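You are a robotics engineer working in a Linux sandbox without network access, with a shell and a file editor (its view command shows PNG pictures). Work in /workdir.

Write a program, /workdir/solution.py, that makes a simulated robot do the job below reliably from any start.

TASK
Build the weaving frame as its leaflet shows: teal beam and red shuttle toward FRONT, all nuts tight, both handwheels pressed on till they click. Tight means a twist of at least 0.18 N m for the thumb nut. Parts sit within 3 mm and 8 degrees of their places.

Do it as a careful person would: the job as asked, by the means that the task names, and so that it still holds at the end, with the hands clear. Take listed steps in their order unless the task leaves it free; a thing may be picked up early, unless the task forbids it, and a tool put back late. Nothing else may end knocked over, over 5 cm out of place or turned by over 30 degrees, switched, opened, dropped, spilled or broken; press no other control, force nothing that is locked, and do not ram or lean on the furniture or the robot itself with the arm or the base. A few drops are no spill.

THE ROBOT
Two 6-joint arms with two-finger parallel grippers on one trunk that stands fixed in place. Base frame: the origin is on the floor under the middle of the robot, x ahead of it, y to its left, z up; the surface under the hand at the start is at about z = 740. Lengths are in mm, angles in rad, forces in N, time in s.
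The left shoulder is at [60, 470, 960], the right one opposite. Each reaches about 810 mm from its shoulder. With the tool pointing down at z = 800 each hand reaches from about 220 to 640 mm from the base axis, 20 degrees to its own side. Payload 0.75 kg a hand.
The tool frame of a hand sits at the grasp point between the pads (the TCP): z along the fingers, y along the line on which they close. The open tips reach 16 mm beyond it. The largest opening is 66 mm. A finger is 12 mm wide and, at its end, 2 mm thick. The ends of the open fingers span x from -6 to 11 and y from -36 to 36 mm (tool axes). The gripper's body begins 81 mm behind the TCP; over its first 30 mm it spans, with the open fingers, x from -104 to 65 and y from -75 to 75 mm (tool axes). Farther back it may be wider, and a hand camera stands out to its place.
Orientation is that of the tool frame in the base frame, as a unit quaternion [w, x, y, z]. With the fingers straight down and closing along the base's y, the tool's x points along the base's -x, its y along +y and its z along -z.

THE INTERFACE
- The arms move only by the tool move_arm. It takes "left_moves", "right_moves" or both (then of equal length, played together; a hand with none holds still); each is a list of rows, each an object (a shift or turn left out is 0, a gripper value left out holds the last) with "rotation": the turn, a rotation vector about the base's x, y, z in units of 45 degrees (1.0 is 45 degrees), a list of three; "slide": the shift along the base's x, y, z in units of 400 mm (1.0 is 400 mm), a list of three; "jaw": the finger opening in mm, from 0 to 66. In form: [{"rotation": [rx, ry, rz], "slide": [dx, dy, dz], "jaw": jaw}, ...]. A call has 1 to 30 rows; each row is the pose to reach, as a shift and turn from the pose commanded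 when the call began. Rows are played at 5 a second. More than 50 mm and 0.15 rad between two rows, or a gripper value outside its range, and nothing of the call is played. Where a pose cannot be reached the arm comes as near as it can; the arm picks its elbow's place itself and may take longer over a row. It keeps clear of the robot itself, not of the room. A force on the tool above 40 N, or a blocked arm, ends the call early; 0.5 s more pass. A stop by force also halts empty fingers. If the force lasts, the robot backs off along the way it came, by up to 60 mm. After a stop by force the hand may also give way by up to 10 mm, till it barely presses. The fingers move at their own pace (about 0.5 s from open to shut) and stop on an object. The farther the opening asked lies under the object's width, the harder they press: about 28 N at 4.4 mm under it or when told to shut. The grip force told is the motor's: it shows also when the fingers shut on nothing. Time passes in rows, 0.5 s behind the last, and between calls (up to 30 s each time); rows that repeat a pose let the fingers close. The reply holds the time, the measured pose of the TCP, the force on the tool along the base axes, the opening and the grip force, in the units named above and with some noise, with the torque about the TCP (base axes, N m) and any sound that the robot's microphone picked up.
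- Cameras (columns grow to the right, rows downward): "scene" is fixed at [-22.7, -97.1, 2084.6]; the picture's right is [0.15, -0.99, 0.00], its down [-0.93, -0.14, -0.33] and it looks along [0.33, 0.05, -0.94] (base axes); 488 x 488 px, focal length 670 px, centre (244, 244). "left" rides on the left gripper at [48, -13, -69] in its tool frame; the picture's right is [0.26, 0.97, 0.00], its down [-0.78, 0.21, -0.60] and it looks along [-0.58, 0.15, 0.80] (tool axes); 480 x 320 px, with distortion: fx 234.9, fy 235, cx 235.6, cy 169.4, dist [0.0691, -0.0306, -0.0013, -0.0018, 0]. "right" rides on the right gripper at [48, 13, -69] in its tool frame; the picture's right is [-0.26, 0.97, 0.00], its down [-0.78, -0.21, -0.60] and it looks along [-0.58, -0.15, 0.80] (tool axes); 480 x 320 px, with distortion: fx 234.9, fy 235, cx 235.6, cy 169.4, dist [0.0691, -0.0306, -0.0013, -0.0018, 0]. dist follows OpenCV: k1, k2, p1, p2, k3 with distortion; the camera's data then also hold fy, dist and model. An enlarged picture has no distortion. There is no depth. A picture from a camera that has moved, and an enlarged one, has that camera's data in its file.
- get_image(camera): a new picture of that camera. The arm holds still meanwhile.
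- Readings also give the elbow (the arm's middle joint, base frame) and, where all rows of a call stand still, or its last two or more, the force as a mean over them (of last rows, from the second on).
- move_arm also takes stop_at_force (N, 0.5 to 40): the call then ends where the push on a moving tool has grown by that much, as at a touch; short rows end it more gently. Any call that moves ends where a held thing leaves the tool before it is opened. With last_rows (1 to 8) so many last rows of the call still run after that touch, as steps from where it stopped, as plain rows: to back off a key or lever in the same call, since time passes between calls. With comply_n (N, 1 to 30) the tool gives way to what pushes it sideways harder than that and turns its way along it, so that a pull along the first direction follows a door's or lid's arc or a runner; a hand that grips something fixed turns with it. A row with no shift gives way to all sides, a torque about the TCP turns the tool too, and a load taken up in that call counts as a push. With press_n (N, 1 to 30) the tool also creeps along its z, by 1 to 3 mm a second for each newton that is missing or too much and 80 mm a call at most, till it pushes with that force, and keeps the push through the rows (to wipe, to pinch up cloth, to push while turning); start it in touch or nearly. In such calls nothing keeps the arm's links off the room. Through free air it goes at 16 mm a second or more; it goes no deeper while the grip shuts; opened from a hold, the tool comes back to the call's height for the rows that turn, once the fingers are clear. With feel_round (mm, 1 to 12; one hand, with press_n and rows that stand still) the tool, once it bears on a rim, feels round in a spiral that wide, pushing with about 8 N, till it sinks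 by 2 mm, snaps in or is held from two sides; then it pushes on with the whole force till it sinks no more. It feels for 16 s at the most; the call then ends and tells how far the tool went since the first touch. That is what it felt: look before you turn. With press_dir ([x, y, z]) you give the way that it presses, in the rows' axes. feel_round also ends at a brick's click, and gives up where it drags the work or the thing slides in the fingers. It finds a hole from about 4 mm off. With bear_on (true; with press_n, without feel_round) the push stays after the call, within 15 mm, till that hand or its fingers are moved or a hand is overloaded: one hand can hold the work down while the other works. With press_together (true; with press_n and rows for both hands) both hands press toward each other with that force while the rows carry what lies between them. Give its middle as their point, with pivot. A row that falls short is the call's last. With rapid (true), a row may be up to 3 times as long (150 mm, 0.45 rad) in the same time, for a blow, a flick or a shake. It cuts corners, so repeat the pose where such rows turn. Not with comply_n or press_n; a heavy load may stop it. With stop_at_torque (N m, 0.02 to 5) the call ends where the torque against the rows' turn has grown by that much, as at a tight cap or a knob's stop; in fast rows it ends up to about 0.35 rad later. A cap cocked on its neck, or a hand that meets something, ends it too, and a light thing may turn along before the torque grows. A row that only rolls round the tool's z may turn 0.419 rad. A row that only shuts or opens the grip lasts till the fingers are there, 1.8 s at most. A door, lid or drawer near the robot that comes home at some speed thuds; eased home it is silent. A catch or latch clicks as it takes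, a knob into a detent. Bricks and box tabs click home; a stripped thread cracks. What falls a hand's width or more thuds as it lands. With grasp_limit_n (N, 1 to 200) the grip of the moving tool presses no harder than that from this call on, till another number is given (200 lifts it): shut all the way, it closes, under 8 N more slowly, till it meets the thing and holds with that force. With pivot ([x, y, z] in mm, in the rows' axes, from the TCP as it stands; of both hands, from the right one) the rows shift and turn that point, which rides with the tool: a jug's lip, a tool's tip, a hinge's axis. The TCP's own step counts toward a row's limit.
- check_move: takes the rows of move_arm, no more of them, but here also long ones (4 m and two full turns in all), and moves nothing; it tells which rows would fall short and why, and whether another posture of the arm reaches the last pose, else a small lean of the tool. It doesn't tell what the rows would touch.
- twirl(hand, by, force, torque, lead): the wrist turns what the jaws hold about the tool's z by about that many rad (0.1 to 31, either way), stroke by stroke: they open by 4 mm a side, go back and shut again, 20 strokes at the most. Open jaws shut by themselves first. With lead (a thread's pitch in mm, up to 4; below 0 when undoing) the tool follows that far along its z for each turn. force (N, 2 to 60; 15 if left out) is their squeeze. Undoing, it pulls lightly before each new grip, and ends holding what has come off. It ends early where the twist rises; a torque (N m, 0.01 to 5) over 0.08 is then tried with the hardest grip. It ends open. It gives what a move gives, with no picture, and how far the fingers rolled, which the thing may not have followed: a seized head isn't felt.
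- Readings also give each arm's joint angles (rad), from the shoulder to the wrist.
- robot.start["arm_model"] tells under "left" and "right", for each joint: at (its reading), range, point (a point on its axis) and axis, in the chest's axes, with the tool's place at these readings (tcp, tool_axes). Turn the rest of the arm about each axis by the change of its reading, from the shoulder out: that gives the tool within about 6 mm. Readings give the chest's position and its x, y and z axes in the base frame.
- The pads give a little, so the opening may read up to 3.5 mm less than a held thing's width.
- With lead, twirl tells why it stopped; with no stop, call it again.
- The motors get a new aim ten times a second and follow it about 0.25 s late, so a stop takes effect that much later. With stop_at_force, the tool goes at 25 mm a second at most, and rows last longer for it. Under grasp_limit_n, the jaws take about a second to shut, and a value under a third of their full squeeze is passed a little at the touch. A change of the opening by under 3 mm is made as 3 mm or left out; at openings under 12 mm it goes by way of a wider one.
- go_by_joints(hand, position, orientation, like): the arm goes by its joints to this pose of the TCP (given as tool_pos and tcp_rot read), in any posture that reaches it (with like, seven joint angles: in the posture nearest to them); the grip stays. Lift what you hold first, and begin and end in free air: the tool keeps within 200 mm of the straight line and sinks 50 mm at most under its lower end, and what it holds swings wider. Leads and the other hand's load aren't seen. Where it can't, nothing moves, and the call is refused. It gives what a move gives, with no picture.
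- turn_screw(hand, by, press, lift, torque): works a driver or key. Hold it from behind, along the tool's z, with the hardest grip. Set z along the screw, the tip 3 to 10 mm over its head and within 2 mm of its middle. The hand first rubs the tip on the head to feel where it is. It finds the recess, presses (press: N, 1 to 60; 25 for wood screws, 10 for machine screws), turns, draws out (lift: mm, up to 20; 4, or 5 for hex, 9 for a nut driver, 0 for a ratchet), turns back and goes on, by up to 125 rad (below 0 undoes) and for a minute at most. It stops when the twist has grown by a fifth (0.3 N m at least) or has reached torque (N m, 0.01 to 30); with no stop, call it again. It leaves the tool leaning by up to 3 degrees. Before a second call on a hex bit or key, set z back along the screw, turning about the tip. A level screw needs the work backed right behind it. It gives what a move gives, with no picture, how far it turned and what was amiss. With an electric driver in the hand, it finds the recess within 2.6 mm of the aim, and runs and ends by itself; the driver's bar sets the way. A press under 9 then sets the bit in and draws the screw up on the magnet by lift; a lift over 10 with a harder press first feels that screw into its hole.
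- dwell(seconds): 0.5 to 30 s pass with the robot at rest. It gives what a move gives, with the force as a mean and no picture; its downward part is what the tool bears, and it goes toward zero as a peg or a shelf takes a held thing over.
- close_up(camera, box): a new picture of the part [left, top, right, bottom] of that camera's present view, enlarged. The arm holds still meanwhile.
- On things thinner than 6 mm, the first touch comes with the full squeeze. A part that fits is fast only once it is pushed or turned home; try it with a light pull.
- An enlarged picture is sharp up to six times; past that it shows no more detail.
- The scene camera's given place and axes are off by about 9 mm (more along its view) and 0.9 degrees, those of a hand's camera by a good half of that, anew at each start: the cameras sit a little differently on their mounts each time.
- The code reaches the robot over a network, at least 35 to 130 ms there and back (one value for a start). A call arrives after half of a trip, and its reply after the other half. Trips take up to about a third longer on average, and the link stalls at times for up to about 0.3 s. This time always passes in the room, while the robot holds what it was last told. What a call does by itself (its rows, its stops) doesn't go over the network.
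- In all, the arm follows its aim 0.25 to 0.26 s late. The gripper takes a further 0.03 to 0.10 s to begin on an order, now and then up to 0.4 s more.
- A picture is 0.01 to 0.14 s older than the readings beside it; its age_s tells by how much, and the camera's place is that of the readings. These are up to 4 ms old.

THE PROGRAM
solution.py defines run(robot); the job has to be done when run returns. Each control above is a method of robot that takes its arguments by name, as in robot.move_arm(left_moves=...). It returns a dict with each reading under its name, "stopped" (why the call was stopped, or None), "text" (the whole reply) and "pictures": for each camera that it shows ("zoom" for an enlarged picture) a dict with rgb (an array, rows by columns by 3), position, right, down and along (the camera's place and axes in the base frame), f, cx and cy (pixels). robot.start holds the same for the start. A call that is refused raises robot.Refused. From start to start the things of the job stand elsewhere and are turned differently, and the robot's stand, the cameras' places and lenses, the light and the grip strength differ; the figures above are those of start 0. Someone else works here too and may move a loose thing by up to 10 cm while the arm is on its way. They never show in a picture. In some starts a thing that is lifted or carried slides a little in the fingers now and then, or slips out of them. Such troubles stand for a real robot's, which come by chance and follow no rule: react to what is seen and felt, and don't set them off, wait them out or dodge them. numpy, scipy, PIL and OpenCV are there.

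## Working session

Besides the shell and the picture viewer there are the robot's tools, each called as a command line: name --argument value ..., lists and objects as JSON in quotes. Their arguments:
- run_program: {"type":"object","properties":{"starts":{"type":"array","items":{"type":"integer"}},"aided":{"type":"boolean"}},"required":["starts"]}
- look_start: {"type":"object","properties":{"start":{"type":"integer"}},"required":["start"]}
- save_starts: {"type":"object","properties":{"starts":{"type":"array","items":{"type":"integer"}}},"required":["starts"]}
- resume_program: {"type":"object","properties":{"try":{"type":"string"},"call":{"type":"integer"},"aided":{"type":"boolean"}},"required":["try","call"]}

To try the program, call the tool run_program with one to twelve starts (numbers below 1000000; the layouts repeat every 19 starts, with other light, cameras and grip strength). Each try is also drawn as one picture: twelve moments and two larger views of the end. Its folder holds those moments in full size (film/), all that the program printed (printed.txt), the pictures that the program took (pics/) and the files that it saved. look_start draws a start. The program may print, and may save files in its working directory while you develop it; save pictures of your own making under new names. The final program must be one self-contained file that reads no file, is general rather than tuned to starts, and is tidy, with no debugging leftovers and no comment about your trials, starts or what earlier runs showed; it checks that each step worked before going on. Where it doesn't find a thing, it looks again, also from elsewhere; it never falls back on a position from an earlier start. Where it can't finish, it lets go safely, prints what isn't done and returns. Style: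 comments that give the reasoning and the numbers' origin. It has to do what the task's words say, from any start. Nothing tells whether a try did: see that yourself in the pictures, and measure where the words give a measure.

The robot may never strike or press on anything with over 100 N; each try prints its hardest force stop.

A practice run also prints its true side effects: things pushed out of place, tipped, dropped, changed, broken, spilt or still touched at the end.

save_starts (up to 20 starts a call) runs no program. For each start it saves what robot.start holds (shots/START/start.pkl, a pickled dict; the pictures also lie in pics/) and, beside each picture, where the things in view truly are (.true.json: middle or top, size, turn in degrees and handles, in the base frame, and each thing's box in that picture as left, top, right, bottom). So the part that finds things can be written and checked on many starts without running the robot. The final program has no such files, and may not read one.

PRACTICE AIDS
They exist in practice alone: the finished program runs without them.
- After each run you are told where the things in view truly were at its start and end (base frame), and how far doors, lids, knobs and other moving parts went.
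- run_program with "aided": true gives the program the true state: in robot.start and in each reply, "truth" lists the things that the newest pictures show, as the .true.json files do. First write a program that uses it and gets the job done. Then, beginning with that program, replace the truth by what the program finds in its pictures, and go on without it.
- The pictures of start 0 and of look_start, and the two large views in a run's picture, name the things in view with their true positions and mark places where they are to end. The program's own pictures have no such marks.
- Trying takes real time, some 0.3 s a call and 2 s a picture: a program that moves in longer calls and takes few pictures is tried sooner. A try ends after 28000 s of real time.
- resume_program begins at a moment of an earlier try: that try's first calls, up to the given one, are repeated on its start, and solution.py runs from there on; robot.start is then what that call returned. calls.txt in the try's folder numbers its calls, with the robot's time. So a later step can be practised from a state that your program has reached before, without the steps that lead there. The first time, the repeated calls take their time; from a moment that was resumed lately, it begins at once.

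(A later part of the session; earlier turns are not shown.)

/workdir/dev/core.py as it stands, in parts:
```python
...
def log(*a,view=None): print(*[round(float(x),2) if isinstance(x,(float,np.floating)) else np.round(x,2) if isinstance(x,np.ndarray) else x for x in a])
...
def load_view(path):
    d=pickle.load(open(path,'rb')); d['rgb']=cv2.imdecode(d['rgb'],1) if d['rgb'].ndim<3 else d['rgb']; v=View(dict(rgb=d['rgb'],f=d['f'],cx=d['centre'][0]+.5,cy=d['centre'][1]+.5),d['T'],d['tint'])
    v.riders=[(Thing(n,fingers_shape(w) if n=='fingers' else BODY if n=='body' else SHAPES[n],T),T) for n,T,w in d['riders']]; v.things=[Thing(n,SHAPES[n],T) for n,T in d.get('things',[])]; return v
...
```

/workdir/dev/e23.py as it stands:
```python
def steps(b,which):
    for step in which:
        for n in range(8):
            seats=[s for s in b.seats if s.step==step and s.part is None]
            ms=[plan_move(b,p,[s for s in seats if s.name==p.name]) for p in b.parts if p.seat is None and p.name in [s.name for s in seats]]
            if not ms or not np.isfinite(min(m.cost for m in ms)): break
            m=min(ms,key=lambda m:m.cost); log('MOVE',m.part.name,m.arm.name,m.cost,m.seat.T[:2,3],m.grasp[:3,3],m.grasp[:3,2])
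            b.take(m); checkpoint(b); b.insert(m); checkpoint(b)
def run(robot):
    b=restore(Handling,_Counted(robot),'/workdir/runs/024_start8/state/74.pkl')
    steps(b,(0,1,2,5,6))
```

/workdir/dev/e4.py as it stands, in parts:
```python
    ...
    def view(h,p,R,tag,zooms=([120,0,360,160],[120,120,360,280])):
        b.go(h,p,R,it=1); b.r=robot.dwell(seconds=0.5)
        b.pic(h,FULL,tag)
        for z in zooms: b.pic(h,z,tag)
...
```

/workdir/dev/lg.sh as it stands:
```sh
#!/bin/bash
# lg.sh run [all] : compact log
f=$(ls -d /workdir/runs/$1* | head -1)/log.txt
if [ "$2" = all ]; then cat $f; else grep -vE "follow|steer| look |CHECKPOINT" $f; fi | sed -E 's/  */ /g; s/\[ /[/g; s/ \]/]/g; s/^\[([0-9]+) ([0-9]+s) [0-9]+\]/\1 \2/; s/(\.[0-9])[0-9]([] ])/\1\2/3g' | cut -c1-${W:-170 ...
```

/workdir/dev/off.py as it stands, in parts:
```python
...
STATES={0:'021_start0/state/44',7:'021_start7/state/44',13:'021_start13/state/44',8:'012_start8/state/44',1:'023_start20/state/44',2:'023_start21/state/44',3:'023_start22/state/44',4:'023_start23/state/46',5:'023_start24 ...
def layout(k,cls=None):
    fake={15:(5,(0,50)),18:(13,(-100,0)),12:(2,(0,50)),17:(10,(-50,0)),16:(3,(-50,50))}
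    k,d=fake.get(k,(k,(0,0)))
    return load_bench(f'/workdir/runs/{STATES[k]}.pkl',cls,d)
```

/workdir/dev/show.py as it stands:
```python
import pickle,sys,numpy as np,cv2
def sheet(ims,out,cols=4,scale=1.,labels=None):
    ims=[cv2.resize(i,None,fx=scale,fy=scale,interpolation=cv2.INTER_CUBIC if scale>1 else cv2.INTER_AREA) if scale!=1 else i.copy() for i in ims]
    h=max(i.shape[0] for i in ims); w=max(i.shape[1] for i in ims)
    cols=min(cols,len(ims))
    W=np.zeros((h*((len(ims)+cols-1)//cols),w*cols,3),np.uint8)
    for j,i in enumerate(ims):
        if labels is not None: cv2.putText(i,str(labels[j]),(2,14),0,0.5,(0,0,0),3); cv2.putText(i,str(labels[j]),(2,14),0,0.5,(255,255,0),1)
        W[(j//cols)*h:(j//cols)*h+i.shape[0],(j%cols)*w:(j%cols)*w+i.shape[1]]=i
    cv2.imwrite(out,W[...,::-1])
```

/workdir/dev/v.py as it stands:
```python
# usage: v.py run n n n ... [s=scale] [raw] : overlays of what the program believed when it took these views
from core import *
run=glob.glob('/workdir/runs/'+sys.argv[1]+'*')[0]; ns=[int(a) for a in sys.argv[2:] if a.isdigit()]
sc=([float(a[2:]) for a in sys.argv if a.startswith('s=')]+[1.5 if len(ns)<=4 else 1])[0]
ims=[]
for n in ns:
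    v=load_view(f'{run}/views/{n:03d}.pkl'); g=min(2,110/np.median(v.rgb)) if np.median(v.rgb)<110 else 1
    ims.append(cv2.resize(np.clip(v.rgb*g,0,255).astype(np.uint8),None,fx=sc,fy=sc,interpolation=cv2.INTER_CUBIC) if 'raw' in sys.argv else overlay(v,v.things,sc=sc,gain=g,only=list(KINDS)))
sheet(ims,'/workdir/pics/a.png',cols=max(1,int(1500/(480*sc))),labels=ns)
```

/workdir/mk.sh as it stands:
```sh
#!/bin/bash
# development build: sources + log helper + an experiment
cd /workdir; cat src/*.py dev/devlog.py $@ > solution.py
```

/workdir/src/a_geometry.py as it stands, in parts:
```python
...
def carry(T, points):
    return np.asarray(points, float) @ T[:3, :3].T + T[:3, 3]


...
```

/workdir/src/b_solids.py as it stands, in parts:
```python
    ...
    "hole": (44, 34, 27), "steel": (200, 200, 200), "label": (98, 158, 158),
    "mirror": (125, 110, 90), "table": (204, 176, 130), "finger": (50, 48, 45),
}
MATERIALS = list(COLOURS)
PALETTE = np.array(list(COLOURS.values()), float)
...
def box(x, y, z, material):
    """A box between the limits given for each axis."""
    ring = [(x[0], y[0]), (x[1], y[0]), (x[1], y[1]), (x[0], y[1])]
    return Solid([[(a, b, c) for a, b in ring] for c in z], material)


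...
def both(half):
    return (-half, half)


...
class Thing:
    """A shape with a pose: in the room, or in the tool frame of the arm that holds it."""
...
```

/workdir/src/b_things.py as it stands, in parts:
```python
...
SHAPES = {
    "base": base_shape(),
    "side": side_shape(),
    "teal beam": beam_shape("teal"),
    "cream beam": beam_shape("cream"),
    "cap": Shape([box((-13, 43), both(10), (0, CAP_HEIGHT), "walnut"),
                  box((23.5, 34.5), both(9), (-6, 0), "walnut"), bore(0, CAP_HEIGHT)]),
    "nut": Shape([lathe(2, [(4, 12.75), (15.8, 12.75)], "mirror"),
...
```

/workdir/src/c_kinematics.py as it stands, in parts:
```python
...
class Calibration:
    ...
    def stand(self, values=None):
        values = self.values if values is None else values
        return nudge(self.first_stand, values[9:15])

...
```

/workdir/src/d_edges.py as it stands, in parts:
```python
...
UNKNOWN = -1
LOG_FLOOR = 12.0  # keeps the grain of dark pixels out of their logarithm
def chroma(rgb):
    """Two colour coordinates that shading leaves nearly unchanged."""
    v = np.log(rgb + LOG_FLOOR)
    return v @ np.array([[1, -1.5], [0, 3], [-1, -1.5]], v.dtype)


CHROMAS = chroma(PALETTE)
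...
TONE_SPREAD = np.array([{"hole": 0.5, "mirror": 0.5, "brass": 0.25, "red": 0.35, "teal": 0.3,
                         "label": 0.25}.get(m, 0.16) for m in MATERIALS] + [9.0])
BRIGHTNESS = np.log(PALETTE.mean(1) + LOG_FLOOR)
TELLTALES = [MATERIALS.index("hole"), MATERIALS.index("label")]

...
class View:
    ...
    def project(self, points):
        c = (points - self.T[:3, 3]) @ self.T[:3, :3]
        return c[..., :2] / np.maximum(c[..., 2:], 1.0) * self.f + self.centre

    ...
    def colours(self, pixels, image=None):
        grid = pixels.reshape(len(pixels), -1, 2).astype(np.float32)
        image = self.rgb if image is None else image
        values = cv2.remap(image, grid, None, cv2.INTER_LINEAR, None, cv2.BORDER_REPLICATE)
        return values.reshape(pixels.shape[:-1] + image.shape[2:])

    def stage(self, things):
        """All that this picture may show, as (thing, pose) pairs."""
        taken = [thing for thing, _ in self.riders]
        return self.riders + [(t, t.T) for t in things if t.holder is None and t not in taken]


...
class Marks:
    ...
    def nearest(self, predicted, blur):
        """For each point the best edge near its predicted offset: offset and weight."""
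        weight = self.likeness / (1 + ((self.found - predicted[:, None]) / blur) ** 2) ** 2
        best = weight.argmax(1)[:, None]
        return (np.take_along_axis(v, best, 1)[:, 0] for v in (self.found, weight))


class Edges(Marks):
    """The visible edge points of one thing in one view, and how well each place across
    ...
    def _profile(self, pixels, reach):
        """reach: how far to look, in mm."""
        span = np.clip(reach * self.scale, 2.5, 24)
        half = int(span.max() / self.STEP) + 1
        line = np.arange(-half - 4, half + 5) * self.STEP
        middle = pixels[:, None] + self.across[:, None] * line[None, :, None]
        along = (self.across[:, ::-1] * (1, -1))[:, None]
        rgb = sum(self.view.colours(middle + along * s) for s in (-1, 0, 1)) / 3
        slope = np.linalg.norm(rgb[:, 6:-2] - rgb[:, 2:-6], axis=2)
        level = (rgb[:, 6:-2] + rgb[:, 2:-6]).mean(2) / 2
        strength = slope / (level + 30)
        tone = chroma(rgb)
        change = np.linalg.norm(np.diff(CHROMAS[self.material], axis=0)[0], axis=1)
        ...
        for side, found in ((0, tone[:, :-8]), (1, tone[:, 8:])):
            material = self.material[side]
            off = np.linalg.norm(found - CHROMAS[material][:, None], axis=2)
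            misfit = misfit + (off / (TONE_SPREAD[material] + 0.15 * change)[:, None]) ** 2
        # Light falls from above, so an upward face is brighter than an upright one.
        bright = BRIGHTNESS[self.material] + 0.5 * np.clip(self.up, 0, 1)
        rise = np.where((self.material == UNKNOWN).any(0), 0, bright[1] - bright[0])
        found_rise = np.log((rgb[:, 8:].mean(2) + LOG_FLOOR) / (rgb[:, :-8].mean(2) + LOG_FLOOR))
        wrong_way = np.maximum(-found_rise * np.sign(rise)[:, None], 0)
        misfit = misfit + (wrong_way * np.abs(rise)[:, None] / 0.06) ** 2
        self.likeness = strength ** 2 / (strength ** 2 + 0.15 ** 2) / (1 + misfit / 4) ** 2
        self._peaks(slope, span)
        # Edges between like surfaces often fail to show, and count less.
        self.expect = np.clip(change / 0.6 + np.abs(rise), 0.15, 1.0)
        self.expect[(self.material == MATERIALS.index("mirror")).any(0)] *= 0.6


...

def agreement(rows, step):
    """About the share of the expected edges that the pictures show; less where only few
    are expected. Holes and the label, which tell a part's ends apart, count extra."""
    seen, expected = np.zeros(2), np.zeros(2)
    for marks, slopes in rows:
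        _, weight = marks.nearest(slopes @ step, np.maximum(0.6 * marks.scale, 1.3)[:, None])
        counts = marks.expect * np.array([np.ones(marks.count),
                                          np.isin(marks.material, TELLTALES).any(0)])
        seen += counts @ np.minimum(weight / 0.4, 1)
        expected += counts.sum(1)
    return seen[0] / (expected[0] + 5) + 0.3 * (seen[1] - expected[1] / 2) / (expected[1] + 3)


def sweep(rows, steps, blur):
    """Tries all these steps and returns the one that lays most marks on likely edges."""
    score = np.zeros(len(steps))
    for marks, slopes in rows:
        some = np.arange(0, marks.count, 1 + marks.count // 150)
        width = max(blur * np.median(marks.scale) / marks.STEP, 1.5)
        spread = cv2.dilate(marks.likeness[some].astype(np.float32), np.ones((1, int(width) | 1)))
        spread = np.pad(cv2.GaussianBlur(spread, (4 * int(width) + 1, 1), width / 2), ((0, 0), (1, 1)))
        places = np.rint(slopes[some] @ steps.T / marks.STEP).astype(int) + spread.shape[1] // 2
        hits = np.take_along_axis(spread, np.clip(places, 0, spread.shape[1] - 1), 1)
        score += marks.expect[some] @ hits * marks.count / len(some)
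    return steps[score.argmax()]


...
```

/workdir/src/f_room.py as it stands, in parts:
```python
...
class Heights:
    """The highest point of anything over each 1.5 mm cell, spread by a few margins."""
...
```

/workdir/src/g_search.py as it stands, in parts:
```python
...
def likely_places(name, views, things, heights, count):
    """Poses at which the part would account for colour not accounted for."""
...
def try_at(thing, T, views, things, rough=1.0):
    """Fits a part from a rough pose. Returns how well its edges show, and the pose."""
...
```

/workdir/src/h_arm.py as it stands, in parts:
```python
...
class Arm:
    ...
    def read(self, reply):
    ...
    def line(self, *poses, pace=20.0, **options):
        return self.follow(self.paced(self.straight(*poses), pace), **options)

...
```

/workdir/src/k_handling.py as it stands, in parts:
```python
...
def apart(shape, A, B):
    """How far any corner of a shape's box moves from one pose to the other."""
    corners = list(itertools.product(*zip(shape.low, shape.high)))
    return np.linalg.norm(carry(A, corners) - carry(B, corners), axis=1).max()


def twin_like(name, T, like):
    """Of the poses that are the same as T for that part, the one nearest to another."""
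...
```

View /workdir/pics/a.png

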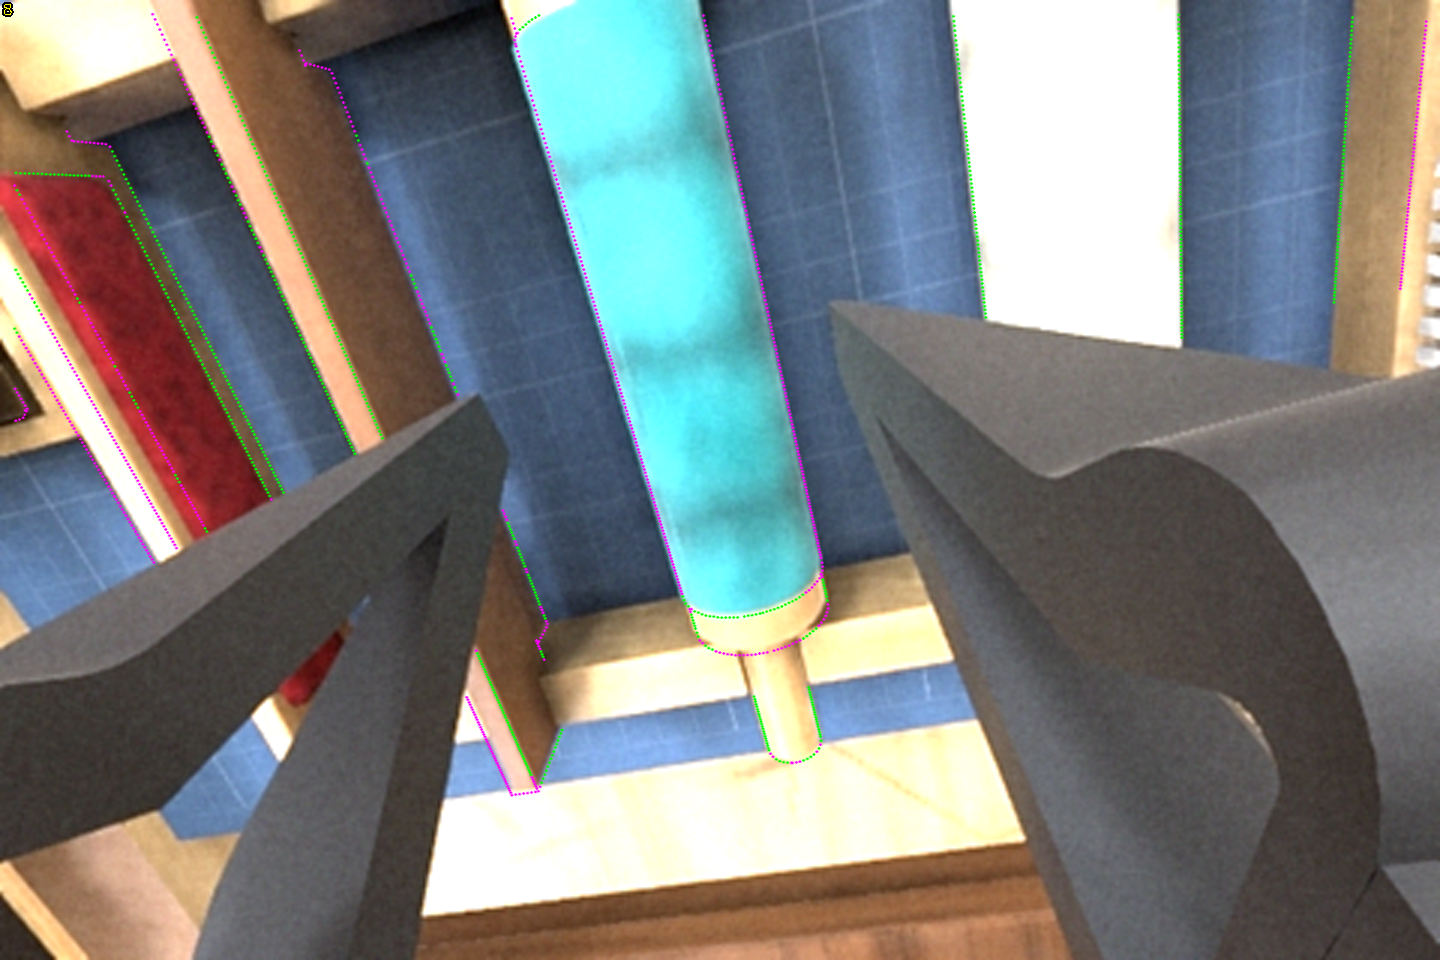

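```bash
cd /workdir/dev && cat > t37.py <<'E'
from core import *
v=load_view('/workdir/runs/025_start8/views/008.pkl')
st=v.stage(v.things); print('tint',v.tint)
for name in ('teal beam','shed stick','shuttle'):
    t=[t for t in v.things if t.name==name][0]; e=Edges(v,st,t,3.)
    off,w=e.nearest(np.zeros(e.count),1.3)
    keys={}
    for i in range(e.count): keys.setdefault((e.edge[i],)+tuple(e.material[:,i]),[]).append(i)
    for k,I in keys.items():
        if len(I)<10: continue
        px=v.project(e.points[I]); line=np.arange(-6,6.1,1.5)
        rgb=v.colours(px[:,None]+e.across[I][:,None]*line[None,:,None]).mean(0)
        print(name,[MATERIALS[m] for m in k[1:]],len(I),'w',w[I].mean().round(2),'off',np.median(off[I]).round(1),'exp',CHROMAS[list(k[1:])].round(2).tolist())
        print('    ',rgb.round().astype(int).tolist()); print('    ',chroma(rgb).astype(float).round(2).tolist())
E
python3 t37.py
```

```text
tint [0.93018953 0.99739632 1.07241416]
teal beam ['mat', 'teal'] 47 w 0.1 off 0.4 exp [[-0.43, 0.0], [-0.71, 1.01]]
     [[34, 44, 56], [32, 42, 54], [31, 40, 51], [28, 38, 48], [35, 51, 57], [57, 85, 87], [50, 85, 86], [47, 88, 88], [45, 90, 91]]
     [[-0.39, -0.02], [-0.39, -0.03], [-0.39, -0.02], [-0.4, 0.05], [-0.39, 0.3], [-0.37, 0.46], [-0.46, 0.66], [-0.53, 0.77], [-0.59, 0.86]]
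teal beam ['teal', 'mat'] 48 w 0.06 off 0.7 exp [[-0.71, 1.01], [-0.43, 0.0]]
     [[60, 127, 133], [62, 125, 132], [66, 124, 131], [73, 124, 131], [78, 117, 124], [33, 52, 59], [25, 35, 44], [28, 35, 46], [29, 37, 47]]
     [[-0.71, 0.92], [-0.66, 0.86], [-0.6, 0.77], [-0.52, 0.64], [-0.42, 0.45], [-0.46, 0.37], [-0.41, 0.06], [-0.37, -0.03], [-0.37, -0.03]]
shed stick ['walnut', 'walnut'] 52 w 0.44 off -0.5 exp [[0.54, -0.04], [0.54, -0.04]]
     [[61, 44, 32], [62, 44, 32], [64, 45, 31], [71, 48, 33], [102, 75, 58], [123, 94, 76], [129, 99, 81], [128, 99, 82], [126, 98, 81]]
     [[0.5, -0.05], [0.52, -0.04], [0.57, -0.02], [0.62, -0.03], [0.49, -0.08], [0.43, -0.1], [0.41, -0.11], [0.4, -0.1], [0.39, -0.1]]
shed stick ['walnut', 'mat'] 36 w 0.3 off -0.7 exp [[0.54, -0.04], [-0.43, 0.0]]
     [[132, 100, 81], [132, 100, 82], [131, 101, 83], [117, 96, 86], [57, 51, 53], [42, 47, 57], [42, 50, 61], [42, 50, 61], [43, 51, 62]]
     [[0.44, -0.1], [0.43, -0.11], [0.41, -0.11], [0.27, -0.14], [0.06, -0.19], [-0.24, -0.09], [-0.29, -0.05], [-0.3, -0.05], [-0.29, -0.05]]
shed stick ['walnut', 'wood'] 13 w 0.13 off -0.9 exp [[0.54, -0.04], [0.46, 0.22]]
     [[133, 105, 90], [133, 105, 90], [132, 104, 89], [132, 108, 91], [132, 113, 94], [123, 107, 88], [115, 100, 83], [105, 93, 77], [98, 86, 73]]
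     [[0.35, -0.13], [0.35, -0.12], [0.35, -0.11], [0.34, -0.03], [0.31, 0.04], [0.29, 0.07], [0.28, 0.07], [0.27, 0.07], [0.26, 0.05]]
shed stick ['mat', 'walnut'] 38 w 0.24 off 1.0 exp [[-0.43, 0.0], [0.54, -0.04]]
     [[42, 54, 71], [42, 54, 72], [41, 53, 71], [40, 51, 68], [43, 49, 62], [40, 36, 39], [41, 31, 27], [42, 31, 25], [43, 31, 25]]
     [[-0.43, -0.05], [-0.45, -0.05], [-0.45, -0.06], [-0.44, -0.07], [-0.3, -0.13], [0.02, -0.2], [0.3, -0.15], [0.37, -0.12], [0.39, -0.1]]
shuttle ['wood', 'wood'] 26 w 0.21 off -1.1 exp [[0.46, 0.22], [0.46, 0.22]]
     [[97, 57, 43], [98, 73, 50], [105, 79, 52], [135, 108, 75], [179, 149, 111], [196, 166, 125], [198, 167, 126], [196, 165, 124], [193, 164, 126]]
     [[0.68, -0.32], [0.58, 0.08], [0.6, 0.17], [0.52, 0.17], [0.43, 0.16], [0.42, 0.16], [0.42, 0.16], [0.43, 0.16], [0.4, 0.13]]
shuttle ['wood', 'mat'] 14 w 0.12 off -1.6 exp [[0.46, 0.22], [-0.43, 0.0]]
     [[198, 168, 127], [195, 165, 124], [192, 166, 133], [121, 108, 96], [57, 60, 69], [52, 63, 80], [50, 62, 80], [50, 63, 81], [50, 64, 82]]
     [[0.42, 0.15], [0.42, 0.15], [0.34, 0.1], [0.21, 0.0], [-0.16, -0.1], [-0.36, -0.06], [-0.4, -0.05], [-0.4, -0.04], [-0.4, -0.03]]
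shuttle ['mat', 'wood'] 29 w 0.59 off -0.1 exp [[-0.43, 0.0], [0.46, 0.22]]
     [[41, 52, 68], [39, 50, 66], [38, 48, 64], [40, 47, 60], [46, 43, 45], [51, 40, 32], [52, 39, 28], [52, 37, 27], [49, 24, 19]]
     [[-0.41, -0.07], [-0.42, -0.06], [-0.42, -0.06], [-0.32, -0.1], [0.0, -0.13], [0.36, 0.0], [0.48, 0.07], [0.5, -0.07], [0.68, -0.57]]
shuttle ['wood', 'red'] 28 w 0.52 off 0.6 exp [[0.46, 0.22], [0.83, -1.34]]
     [[44, 49, 59], [49, 43, 40], [52, 41, 30], [53, 40, 29], [53, 34, 26], [50, 20, 17], [55, 17, 18], [57, 17, 18], [57, 16, 17]]
     [[-0.24, -0.12], [0.15, -0.09], [0.42, 0.04], [0.47, 0.04], [0.52, -0.22], [0.76, -0.88], [0.82, -1.3], [0.84, -1.39], [0.86, -1.41]]
shuttle ['red', 'red'] 31 w 0.12 off -1.2 exp [[0.83, -1.34], [0.83, -1.34]]
     [[64, 18, 19], [67, 19, 20], [75, 21, 22], [85, 24, 25], [95, 26, 28], [99, 27, 29], [99, 27, 29], [95, 29, 28], [96, 47, 37]]
     [[0.88, -1.43], [0.91, -1.48], [0.94, -1.52], [0.97, -1.57], [0.98, -1.63], [1.0, -1.66], [0.99, -1.62], [0.98, -1.38], [0.79, -0.63]]
```

```bash
cd /workdir && python3 - <<'E'
p='src/d_edges.py'; s=open(p).read()
old=s[s.index("        line = np.arange(-half - 4"):s.index("        wrong_way =")]
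new='''        line = np.arange(-half - 5, half + 6) * self.STEP
        middle = pixels[:, None] + self.across[:, None] * line[None, :, None]
        along = (self.across[:, ::-1] * (1, -1))[:, None]
        rgb = sum(self.view.colours(middle + along * s) for s in (-1, 0, 1)) / 3
        slope = np.linalg.norm(rgb[:, 7:-3] - rgb[:, 3:-7], axis=2)
        level = (rgb[:, 7:-3] + rgb[:, 3:-7]).mean(2) / 2
        strength = slope / (level + 30)
        tone = chroma(rgb)
        change = np.linalg.norm(np.diff(CHROMAS[self.material], axis=0)[0], axis=1)
        misfit = 0
        for material, found in zip(self.material, (tone[:, :-10], tone[:, 10:])):
            # Sheen and deep shade make a colour paler.
            pure = CHROMAS[material][:, None]
            share = np.clip((found * pure).sum(2) / (pure ** 2).sum(2), 0.6, 1.1)
            off = np.linalg.norm(found - share[..., None] * pure, axis=2)
            misfit = misfit + (off / (TONE_SPREAD[material] + 0.12 * change)[:, None]) ** 2
        # Light falls from above, so an upward face is brighter than an upright one.
        bright = BRIGHTNESS[self.material] + 0.5 * np.clip(self.up, 0, 1)
        rise = np.where((self.material == UNKNOWN).any(0), 0, bright[1] - bright[0])
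        found_rise = np.log((rgb[:, 9:-1].mean(2) + LOG_FLOOR) / (rgb[:, 1:-9].mean(2) + LOG_FLOOR))
'''
open(p+'.new','w').write(s.replace(old,new))
E
cd dev; cat > t38.py <<'E'
from off import *
import core
# true merits and the best wrong tries in saved surveys
ks=[int(a) for a in sys.argv[1:]] or [0,1,3,4,5,6,9,10,13]
T={};W={}
for k in ks:
    b=layout(k); run=STATES[k].split('/')[0]; views=[load_view(p) for p in sorted(glob.glob(f'/workdir/runs/{run}/views/*.pkl'))]
    for p in b.parts: T.setdefault(p.name,[]).append(try_at(p,p.T,views,b.things)[0])
    for name in ('cap','nut'):
        known=[t for t in b.things if t.name!=name]; probe=Thing(name,SHAPES[name]); h=Heights(b.arms[0].model.stand(),[(t.shape,t.T) for t in known])
        for P in likely_places(name,views,known,h,5):
            m,P=try_at(probe,P,views,known); d=min(apart(probe.shape,twin_like(name,P,p.T),p.T) for p in b.parts if p.name==name); c=min(np.linalg.norm(carry(P,probe.shape.middle)-p.middle) for p in b.parts if p.name==name)
            if d>5: W.setdefault(name+(' near' if c<15 else ' far'),[]).append(m)
for n,v in T.items(): print(n,np.sort(v)[:4].round(2),np.median(v).round(2))
for n,v in W.items(): print('wrong',n,np.sort(v)[::-1][:6].round(2))
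E
time python3 t38.py; mv ../src/d_edges.py /tmp/d_edges_old.py; mv ../src/d_edges.py.new ../src/d_edges.py; python3 t38.py
```

```text
base [0.79 0.8  0.81 0.83] 0.83
side [0.67 0.76 0.77 0.81] 0.91
teal beam [0.62 0.66 0.67 0.68] 0.69
cream beam [0.64 0.86 0.9  0.9 ] 0.91
heddle [0.63 0.63 0.64 0.64] 0.65
shuttle [0.54 0.59 0.61 0.62] 0.64
shed stick [0.69 0.74 0.75 0.76] 0.76
wheel [0.54 0.59 0.6  0.61] 0.68
nut [0.61 0.61 0.63 0.64] 0.83
cap [0.53 0.66 0.71 0.72] 0.9
wrong cap near [0.93 0.93 0.89 0.89 0.87 0.87]
wrong cap far [0.68 0.68 0.49 0.46 0.44 0.39]
wrong nut near [0.44 0.43 0.43 0.42 0.42 0.41]
wrong nut far [0.27 0.19 0.16 0.15 0.15 0.14]
base [0.88 0.88 0.9  0.91] 0.91
side [0.74 0.82 0.86 0.91] 0.97
teal beam [0.66 0.71 0.72 0.73] 0.73
cream beam [0.68 0.89 0.94 0.94] 0.94
heddle [0.68 0.7  0.7  0.7 ] 0.71
shuttle [0.56 0.65 0.67 0.69] 0.69
shed stick [0.73 0.77 0.79 0.79] 0.79
wheel [0.66 0.67 0.68 0.7 ] 0.74
nut [0.63 0.64 0.64 0.66] 0.85
cap [0.57 0.69 0.76 0.81] 0.94
wrong cap near [0.97 0.97 0.92 0.92 0.91 0.91]
wrong cap far [0.5  0.5  0.5  0.46 0.45 0.43]
wrong nut near [0.44 0.44 0.43 0.43 0.43 0.42]
wrong nut far [0.32 0.26 0.24 0.22 0.21 0.2 ]
real	1m34.149s
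user	1m30.577s
sys	0m0.350s
```

```bash
cd /workdir/dev; cat > t39.py <<'E'
from off import *
ks=[int(a) for a in sys.argv[1:]] or [0,1,3,4,5,6,9,10,13]
for k in ks:
    b=layout(k); run=STATES[k].split('/')[0]; views=[load_view(p) for p in sorted(glob.glob(f'/workdir/runs/{run}/views/*.pkl'))]
    name='cap'; caps=[p for p in b.parts if p.name==name]
    known=[t for t in b.things if t.name!=name]; probe=Thing(name,SHAPES[name]); h=Heights(b.arms[0].model.stand(),[(t.shape,t.T) for t in known])
    R=[try_at(probe,P,views,known) for P in likely_places(name,views,known,h,5)]
    for p in caps:
        m0=try_at(p,p.T,views,b.things)[0]
        alt=[(round(m,2),round(apart(p.shape,P,p.T)),(p.T[:3,:3].T@P[:3,:3]).diagonal().round().tolist()) for m,P in R if np.linalg.norm(carry(P,p.shape.middle)-p.middle)<15]
        same=[a[0] for a in alt if a[1]<=5]; other=sorted([a for a in alt if a[1]>5])[::-1][:2]
        print(k,p.middle.round(),round(m0,2),'same',max(same+[0]),other)
E
python3 t39.py
```

```text
0 [131. 307.  11.] 1.01 same 1.01 [(np.float64(0.85), 31, [1.0, -1.0, -1.0]), (np.float64(0.63), 59, [-1.0, -1.0, 1.0])]
0 [ 83. 370.   4.] 0.95 same 0.95 [(np.float64(0.61), 32, [1.0, -1.0, -1.0]), (np.float64(0.47), 30, [1.0, 0.0, 0.0])]
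0 [-18. 280.  11.] 1.01 same 1.01 [(np.float64(0.89), 32, [1.0, -1.0, -1.0]), (np.float64(0.89), 32, [1.0, -1.0, -1.0])]
0 [ 69. 117.   7.] 0.93 same 0.93 [(np.float64(0.58), 32, [1.0, -1.0, -1.0]), (np.float64(0.54), 32, [1.0, -1.0, -1.0])]
1 [ 30. 276.  11.] 1.0 same 0.99 [(np.float64(0.88), 31, [1.0, -1.0, -1.0]), (np.float64(0.85), 31, [1.0, -1.0, -1.0])]
1 [105. 369.   2.] 0.99 same 0.99 [(np.float64(0.84), 31, [1.0, -1.0, -1.0]), (np.float64(0.75), 33, [1.0, -1.0, -1.0])]
1 [-100.  370.    5.] 0.95 same 0.95 [(np.float64(0.85), 31, [1.0, -1.0, -1.0]), (np.float64(0.53), 35, [1.0, -1.0, -1.0])]
1 [168. 276.   5.] 0.95 same 0 [(np.float64(0.43), 29, [1.0, -0.0, -0.0]), (np.float64(0.39), 66, [-1.0, -0.0, 0.0])]
3 [ 63. 274.  10.] 1.05 same 1.05 [(np.float64(0.91), 31, [1.0, -1.0, -1.0]), (np.float64(0.91), 31, [1.0, -1.0, -1.0])]
3 [-90. 313.   7.] 0.98 same 0.98 [(np.float64(0.87), 31, [1.0, -1.0, -1.0]), (np.float64(0.86), 31, [1.0, -1.0, -1.0])]
3 [171. 274.   2.] 0.96 same 0.96 [(np.float64(0.86), 31, [1.0, -1.0, -1.0]), (np.float64(0.86), 31, [1.0, -1.0, -1.0])]
3 [-102.  372.    1.] 0.9 same 0.9 [(np.float64(0.75), 32, [1.0, -1.0, -1.0]), (np.float64(0.75), 32, [1.0, -1.0, -1.0])]
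4 [-29. 294.   7.] 1.04 same 1.04 [(np.float64(0.92), 31, [1.0, -1.0, -1.0]), (np.float64(0.83), 32, [1.0, -1.0, -1.0])]
4 [162. 344.   8.] 0.94 same 0.94 [(np.float64(0.8), 31, [1.0, -1.0, -1.0]), (np.float64(0.56), 64, [-1.0, 0.0, -0.0])]
4 [ -4. 356.   5.] 0.93 same 0.93 [(np.float64(0.84), 31, [1.0, -1.0, -1.0]), (np.float64(0.83), 31, [1.0, -1.0, -1.0])]
4 [-120.  395.    1.] 0.92 same 0.91 [(np.float64(0.75), 32, [1.0, -1.0, -1.0]), (np.float64(0.57), 61, [-1.0, 1.0, -1.0])]
5 [196. 282.   1.] 1.0 same 1.03 [(np.float64(0.92), 32, [1.0, -1.0, -1.0]), (np.float64(0.71), 60, [-1.0, 1.0, -1.0])]
5 [124. 371.   1.] 0.99 same 0.98 [(np.float64(0.89), 32, [1.0, -1.0, -1.0]), (np.float64(0.86), 7, [1.0, 1.0, 1.0])]
5 [-101.  379.    3.] 0.96 same 0.96 [(np.float64(0.86), 31, [1.0, -1.0, -1.0]), (np.float64(0.85), 31, [1.0, -1.0, -1.0])]
5 [  0. 352.  10.] 0.92 same 0.93 [(np.float64(0.87), 31, [1.0, -1.0, -1.0]), (np.float64(0.85), 31, [1.0, -1.0, -1.0])]
6 [131. 307.  10.] 1.02 same 1.02 [(np.float64(0.86), 31, [1.0, -1.0, -1.0]), (np.float64(0.86), 31, [1.0, -1.0, -1.0])]
6 [ 24. 303.   7.] 0.92 same 0.93 [(np.float64(0.82), 31, [1.0, -1.0, -1.0]), (np.float64(0.76), 31, [1.0, -1.0, -1.0])]
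6 [ 10. 386.   1.] 0.86 same 0.85 [(np.float64(0.73), 31, [1.0, -1.0, -1.0]), (np.float64(0.72), 32, [1.0, -1.0, -1.0])]
6 [-122.  380.   -2.] 0.89 same 0.89 [(np.float64(0.83), 32, [1.0, -1.0, -1.0]), (np.float64(0.81), 31, [1.0, -1.0, -1.0])]
9 [158. 299.  10.] 1.06 same 1.05 [(np.float64(0.97), 31, [1.0, -1.0, -1.0]), (np.float64(0.97), 31, [1.0, -1.0, -1.0])]
9 [ 25. 307.  11.] 1.02 same 1.02 [(np.float64(0.85), 31, [1.0, -1.0, -1.0]), (np.float64(0.85), 31, [1.0, -1.0, -1.0])]
9 [-53. 283.  11.] 0.88 same 0.88 [(np.float64(0.77), 32, [1.0, -1.0, -1.0]), (np.float64(0.76), 32, [1.0, -1.0, -1.0])]
9 [  5. 379.  -2.] 0.81 same 0.81 [(np.float64(0.73), 32, [1.0, -1.0, -1.0]), (np.float64(0.72), 32, [1.0, -1.0, -1.0])]
10 [ 57. 396.   0.] 0.76 same 0.75 [(np.float64(0.73), 32, [1.0, -1.0, -1.0]), (np.float64(0.71), 32, [1.0, -1.0, -1.0])]
10 [171. 276.   6.] 0.9 same 0.9 [(np.float64(0.73), 31, [1.0, -1.0, -1.0]), (np.float64(0.68), 31, [1.0, -1.0, -1.0])]
10 [ 98. 293.  11.] 0.93 same 0.94 [(np.float64(0.82), 31, [1.0, -1.0, -1.0]), (np.float64(0.82), 31, [1.0, -1.0, -1.0])]
10 [-90. 353.   8.] 0.57 same 0.6 [(np.float64(0.39), 61, [-1.0, 1.0, -1.0]), (np.float64(0.39), 61, [-1.0, 1.0, -1.0])]
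13 [-95. 317.   7.] 0.96 same 0.96 [(np.float64(0.76), 32, [1.0, -1.0, -1.0]), (np.float64(0.75), 32, [1.0, -1.0, -1.0])]
13 [159. 316.   7.] 0.93 same 0.92 [(np.float64(0.51), 34, [1.0, -1.0, -1.0]), (np.float64(0.46), 35, [1.0, -1.0, -1.0])]
13 [-14. 293.  10.] 0.91 same 0.91 [(np.float64(0.83), 31, [1.0, -1.0, -1.0]), (np.float64(0.82), 31, [1.0, -1.0, -1.0])]
13 [-28. 377.  -1.] 0.69 same 0.69 [(np.float64(0.63), 31, [1.0, -1.0, -1.0]), (np.float64(0.42), 60, [-1.0, -1.0, 1.0])]
```

```bash
cd /workdir && python3 - <<'E'
p='src/b_solids.py'; s=open(p).read()
s=s.replace('''"finger": (50, 48, 45),
}''','''"finger": (50, 48, 45),
    "tongue": (152, 112, 84),
}''')
open(p,'w').write(s)
p='src/b_things.py'; s=open(p).read()
s=s.replace('box((23.5, 34.5), both(9), (-6, 0), "walnut")','box((23.5, 34.5), both(9), (-6, 0), "tongue")')
open(p,'w').write(s)
p='src/d_edges.py'; s=open(p).read()
s=s.replace('TELLTALES = [MATERIALS.index("hole"), MATERIALS.index("label")]','TELLTALES = [MATERIALS.index(m) for m in ("hole", "label", "tongue")]')
old=s[s.index("def agreement("):s.index("def sweep(")]
new='''def agreement(rows, step):
    """About the share of the expected edges that the pictures show; less where only few
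    are expected. Holes, the label and a cap's tongue tell which way round a part lies, and
    count extra."""
    seen, expected = np.zeros((2, 1 + len(TELLTALES)))
    for marks, slopes in rows:
        _, weight = marks.nearest(slopes @ step, np.maximum(0.6 * marks.scale, 1.3)[:, None])
        counts = marks.expect * np.array([np.ones(marks.count)] + [
            (marks.material == material).any(0) for material in TELLTALES])
        seen += counts @ np.minimum(weight / 0.4, 1)
        expected += counts.sum(1)
    extra = (seen[1:] - expected[1:] / 2) / (expected[1:] + 3)
    return seen[0] / (expected[0] + 5) + 0.25 * extra.sum()


'''
open(p,'w').write(s.replace(old,new))
p='/workdir/dev/e23.py'; s=open(p).read()
s=s.replace("'/workdir/runs/024_start8/state/74.pkl'","'/workdir/runs/025_start8/state/104.pkl'")
open(p,'w').write(s)
E
./mk.sh dev/e23.py; cd dev; python3 t39.py 5 9 10 13 | sed 's/np.float64//g' | cut -c1-90
```

```text
5 [196. 282.   1.] 1.07 same 1.09 [((0.86), 32, [1.0, -1.0, -1.0]), ((0.73), 60, [-1.0, -1
5 [124. 371.   1.] 0.94 same 0.95 [((0.82), 32, [1.0, -1.0, -1.0]), ((0.68), 31, [1.0, -1.
5 [-101.  379.    3.] 0.98 same 0.95 [((0.78), 31, [1.0, -1.0, -1.0]), ((0.78), 31, [1.0, 
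5 [  0. 352.  10.] 0.9 same 0.9 [((0.84), 31, [1.0, -1.0, -1.0]), ((0.5), 61, [-1.0, 1.0, 
9 [158. 299.  10.] 1.03 same 1.03 [((0.98), 31, [1.0, -1.0, -1.0]), ((0.6), 61, [-1.0, 1.0
9 [ 25. 307.  11.] 1.04 same 1.04 [((0.79), 31, [1.0, -1.0, -1.0]), ((0.79), 31, [1.0, -1.
9 [-53. 283.  11.] 0.9 same 0.9 [((0.77), 31, [1.0, -1.0, -1.0]), ((0.7), 32, [1.0, -1.0, 
9 [  5. 379.  -2.] 0.79 same 0.8 [((0.68), 32, [1.0, -1.0, -1.0]), ((0.64), 31, [1.0, -1.0
10 [ 57. 396.   0.] 0.77 same 0.76 [((0.7), 32, [1.0, -1.0, -1.0]), ((0.66), 32, [1.0, -1.
10 [171. 276.   6.] 0.92 same 0.93 [((0.72), 31, [1.0, -1.0, -1.0]), ((0.63), 60, [-1.0, -
10 [ 98. 293.  11.] 0.94 same 0.92 [((0.8), 31, [1.0, -1.0, -1.0]), ((0.66), 31, [1.0, -1.
10 [-90. 353.   8.] 0.6 same 0.61 [((0.39), 60, [-1.0, -1.0, 1.0]), ((0.33), 61, [-1.0, 1.
13 [-95. 317.   7.] 1.0 same 1.0 [((0.72), 32, [1.0, -1.0, -1.0]), ((0.71), 32, [1.0, -1.0
13 [159. 316.   7.] 0.93 same 0.94 [((0.43), 68, [-1.0, -0.0, 0.0]), ((0.42), 11, [1.0, 1.
13 [-14. 293.  10.] 0.89 same 0.89 [((0.8), 31, [1.0, -1.0, -1.0]), ((0.79), 31, [1.0, -1.
13 [-28. 377.  -1.] 0.6 same 0.6 [((0.55), 31, [1.0, -1.0, -1.0]), ((0.41), 60, [-1.0, -1.
```

resume_program --try "025_start8" --call 104

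```text
start 8: the program crashed; ended at 218 s after 86 calls; force stops 0; side effects: sl warp is still touched; picture: runs/026_start8/film.png
truly, at the start (base frame, mm): frame base middle [415.0, 20.0, 790.0], turned -90.0 degrees; frame side middle [420.0, 175.0, 771.0], turned -91.0 degrees; frame side middle [420.0, 237.0, 771.0], turned -89.0 degrees; teal cloth beam middle [407.0, -232.0, 771.0], turned 0.0 degrees; cream warp beam middle [473.0, -232.0, 771.0], turned 0.0 degrees; bearing cap middle [320.0, 298.0, 760.0], turned -103.0 degrees; bearing cap middle [505.0, 404.0, 750.0], turned 76.0 degrees; bearing cap middle [397.0, 361.0, 760.0], turned 168.0 degrees; bearing cap middle [523.0, 290.0, 759.0], turned -51.0 degrees; heddle middle [528.0, -225.0, 796.0], turned -90.0 degrees; shed stick middle [352.0, -225.0, 773.0], turned -90.0 degrees; red stick shuttle middle [305.0, -225.0, 773.0], turned -90.0 degrees; handwheel middle [246.0, -130.0, 772.0], turned -161.0 degrees; handwheel middle [246.0, -200.0, 772.0], turned -161.0 degrees; thumb nut middle [255.0, 290.0, 757.0], turned -90.0 degrees; thumb nut middle [255.0, 228.0, 757.0], turned -90.0 degrees
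truly, at the end (base frame, mm): frame base middle [415.0, 20.0, 790.0], turned -90.0 degrees; frame side middle [415.0, -51.0, 787.0], turned -90.0 degrees; frame side middle [416.0, 90.0, 787.0], turned -90.0 degrees; teal cloth beam middle [349.0, 13.0, 796.0], turned 0.0 degrees; cream warp beam middle [484.0, 14.0, 839.0], turned 0.0 degrees; bearing cap middle [320.0, 298.0, 760.0], turned -103.0 degrees; bearing cap middle [505.0, 404.0, 750.0], turned 76.0 degrees; bearing cap middle [397.0, 361.0, 760.0], turned 168.0 degrees; bearing cap middle [523.0, 290.0, 759.0], turned -51.0 degrees; heddle middle [528.0, -225.0, 796.0], turned -90.0 degrees; shed stick middle [352.0, -225.0, 773.0], turned -90.0 degrees; red stick shuttle middle [305.0, -225.0, 773.0], turned -90.0 degrees; handwheel middle [246.0, -130.0, 772.0], turned -161.0 degrees; handwheel middle [246.0, -200.0, 772.0], turned -161.0 degrees; thumb nut middle [255.0, 290.0, 757.0], turned -90.0 degrees; thumb nut middle [255.0, 228.0, 757.0], turned -90.0 degrees
Traceback (most recent call last):
  File "solution.py", line 2077, in run
    steps(b,(0,1,2,5,6))
    ~~~~~^^^^^^^^^^^^^^^
  File "solution.py", line 2074, in steps
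    b.take(m); checkpoint(b); b.insert(m); checkpoint(b)
                              ~~~~~~~~^^^
  File "solution.py", line 2000, in insert
    self.measure_load(arm, view)
    ~~~~~~~~~~~~~~~~~^^^^^^^^^^^
  File "solution.py", line 1891, in measure_load
    raise Trouble(f"the {arm.load.name} does not show in the hand")
<run_path>.Trouble: the cream beam does not show in the hand
```

```bash
cd /workdir; dev/lg.sh 026; cd dev; python3 v.py 026 3 4 10 $(ls ../runs/026_start8/views | tail -1 | sed 's/.pkl//; s/^0*//')
```

```text
104 0s MOVE teal beam right 2.19 [-66. 0.] [0. -5.35 6.8] [0. 0.2 -0.9]
108 143s measure teal beam 1 tries 12 0.5 [-0.5 -0.16 -0.72 16.8 103.3 1.2]
113 148s reached [-1.41 -0.8 0.17]
114 150s gripped 26.5 29
116 151s measure teal beam 1 tries 0 0.82 [0.08 -0.6 0.1 -5.6 0.3 2.1]
118 154s measure teal beam 1 tries 0 0.91 [-0.17 -0.3 -0.6 -6.5 -1.1 1.4]
118 154s measure base 3 tries 0 0.92 [0.08 0.1 0.0 -0.0 0.2 0.0]
118 154s peck 0 height 44.24 False [0.57 0.3 -44.2 8.2 -0.0 0.8]
129 164s lowered 12.93 of 15 owed 0 [0.59 0.6 -12.9 8.9 -0.5 0.5]
132 167s lowered -0.71 of -1 owed 0.73 [0.4 0.8 0.7 2.4 -3.7 -0.5]
133 167s measure teal beam 1 tries 0 0.82 [0.08 0.1 0.4 8.4 -2.2 -0.3]
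133 167s measure base 3 tries 0 0.98 [-0.13 -0.1 -0.0 0.0 -0.0 1.8]
133 167s peck 1 height -0.26 False [-0.13 0.0 0.2 -4.3 -0.0 2.0]
136 170s measure teal beam 1 tries 12 0.71 [-0.13 -0.2 -1.7 -2.1 -117.6 0.4]
136 170s SEATED teal beam [0.13 0.21 1.7 2.1 117.6 -0.4]
136 170s MOVE cream beam right 2.3 [66. 0.] [0. -5.35 6.85] [0. 0.2 -0.9]
138 173s measure cream beam 1 tries 0 0.96 [-0.09 -0.1 -0.0 17.2 -75.9 2.0]
143 178s reached [-0.15 -0.35 0.0]
144 180s gripped 26.5 29
146 182s measure cream beam 1 tries 0 0.88 [-0.22 0.3 1.1 -6.5 -3.2 -2.1]
148 185s measure cream beam 1 tries 0 0.89 [-0.04 0.0 0.0 -2.0 -1.7 0.4]
148 185s measure base 4 tries 0 0.58 [-0.34 0. -0.0 0.0 0.0 2.6]
148 185s peck 0 height 39.14 True [0.59 3.5 -39.1 13.7 0.0 8.2]
159 195s lowered 31.55 of 15 owed 4.63 [-0.0 0.0 -31.5 8.4 -4.8 -2.0]
160 195s measure cream beam 1 tries 0 0.96 [-0. -0.04 -0.0 1.2 -2.2 -0.0]
160 195s measure base 4 tries 0 0.02 [0. 0. -0. 0. 0. 0.01]
160 195s peck 1 height 31.43 False [-0.12 0. -31.4 8.1 0.0 -3.5]
164 199s lowered 32.14 of 15 owed 5.62 [-0.1 -0.2 -32.1 1.4 -1.6 4.4]
165 199s measure cream beam 1 tries 0 0.91 [0. -0.01 -0.0 0.3 -2.0 0.0]
165 199s measure base 4 tries 0 0.02 [-0. -0.02 0. -0. -0. -0.0]
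165 199s peck 2 height 32.34 False [-0.23 -0.6 -32.3 1.1 -0. 5.9]
168 201s lowered 35.76 of 15 owed 5.59 [-0.6 -1.0 -35.7 -0.4 7.5 -3.8]
169 201s measure cream beam 1 tries 0 0.9 [0.01 -0. -0.01 -0.2 -2.2 -0.0]
169 201s measure base 4 tries 0 0.01 [-0. -0. 0. -0. -0. -0.01]
169 201s peck 3 height 35.76 True [-1.13 -1.6 -35.7 -0.8 0. -5.7]
180 211s lowered 30.82 of 15 owed 4.79 [-1.1 -0.0 -30.8 -1.8 -3.4 0.9]
181 211s measure cream beam 1 tries 0 0.92 [-0.01 0.0 0.0 -0.6 -3.1 -0.1]
181 211s measure base 4 tries 0 0.02 [-0. -0. 0. -0. -0. -0.]
181 211s peck 4 height 30.96 True [-2.35 -0.8 -30.9 -1.0 -0.0 1.1]
185 215s lowered 38.61 of 15 owed 4.4 [0.27 0.3 -38.6 0.0 -9.7 -2.7]
186 215s measure cream beam 1 tries 0 0.9 [0.02 -0.05 0.3 9.1 -0.7 -0.4]
186 215s measure base 4 tries 0 0.01 [0. 0.01 -0. -0. 0. 0.0]
186 215s peck 5 height 39.1 False [0.45 -0.23 -39.1 -8.4 -0.1 -6.8]
189 218s lowered 40.83 of 15 owed 5.38 [-1.6 -0.6 -40.8 -13.8 6.7 3.5]
190 218s measure cream beam 1 tries 12 0.43 [0.21 1.9 -0.8 23.5 29.6 33.5]
```

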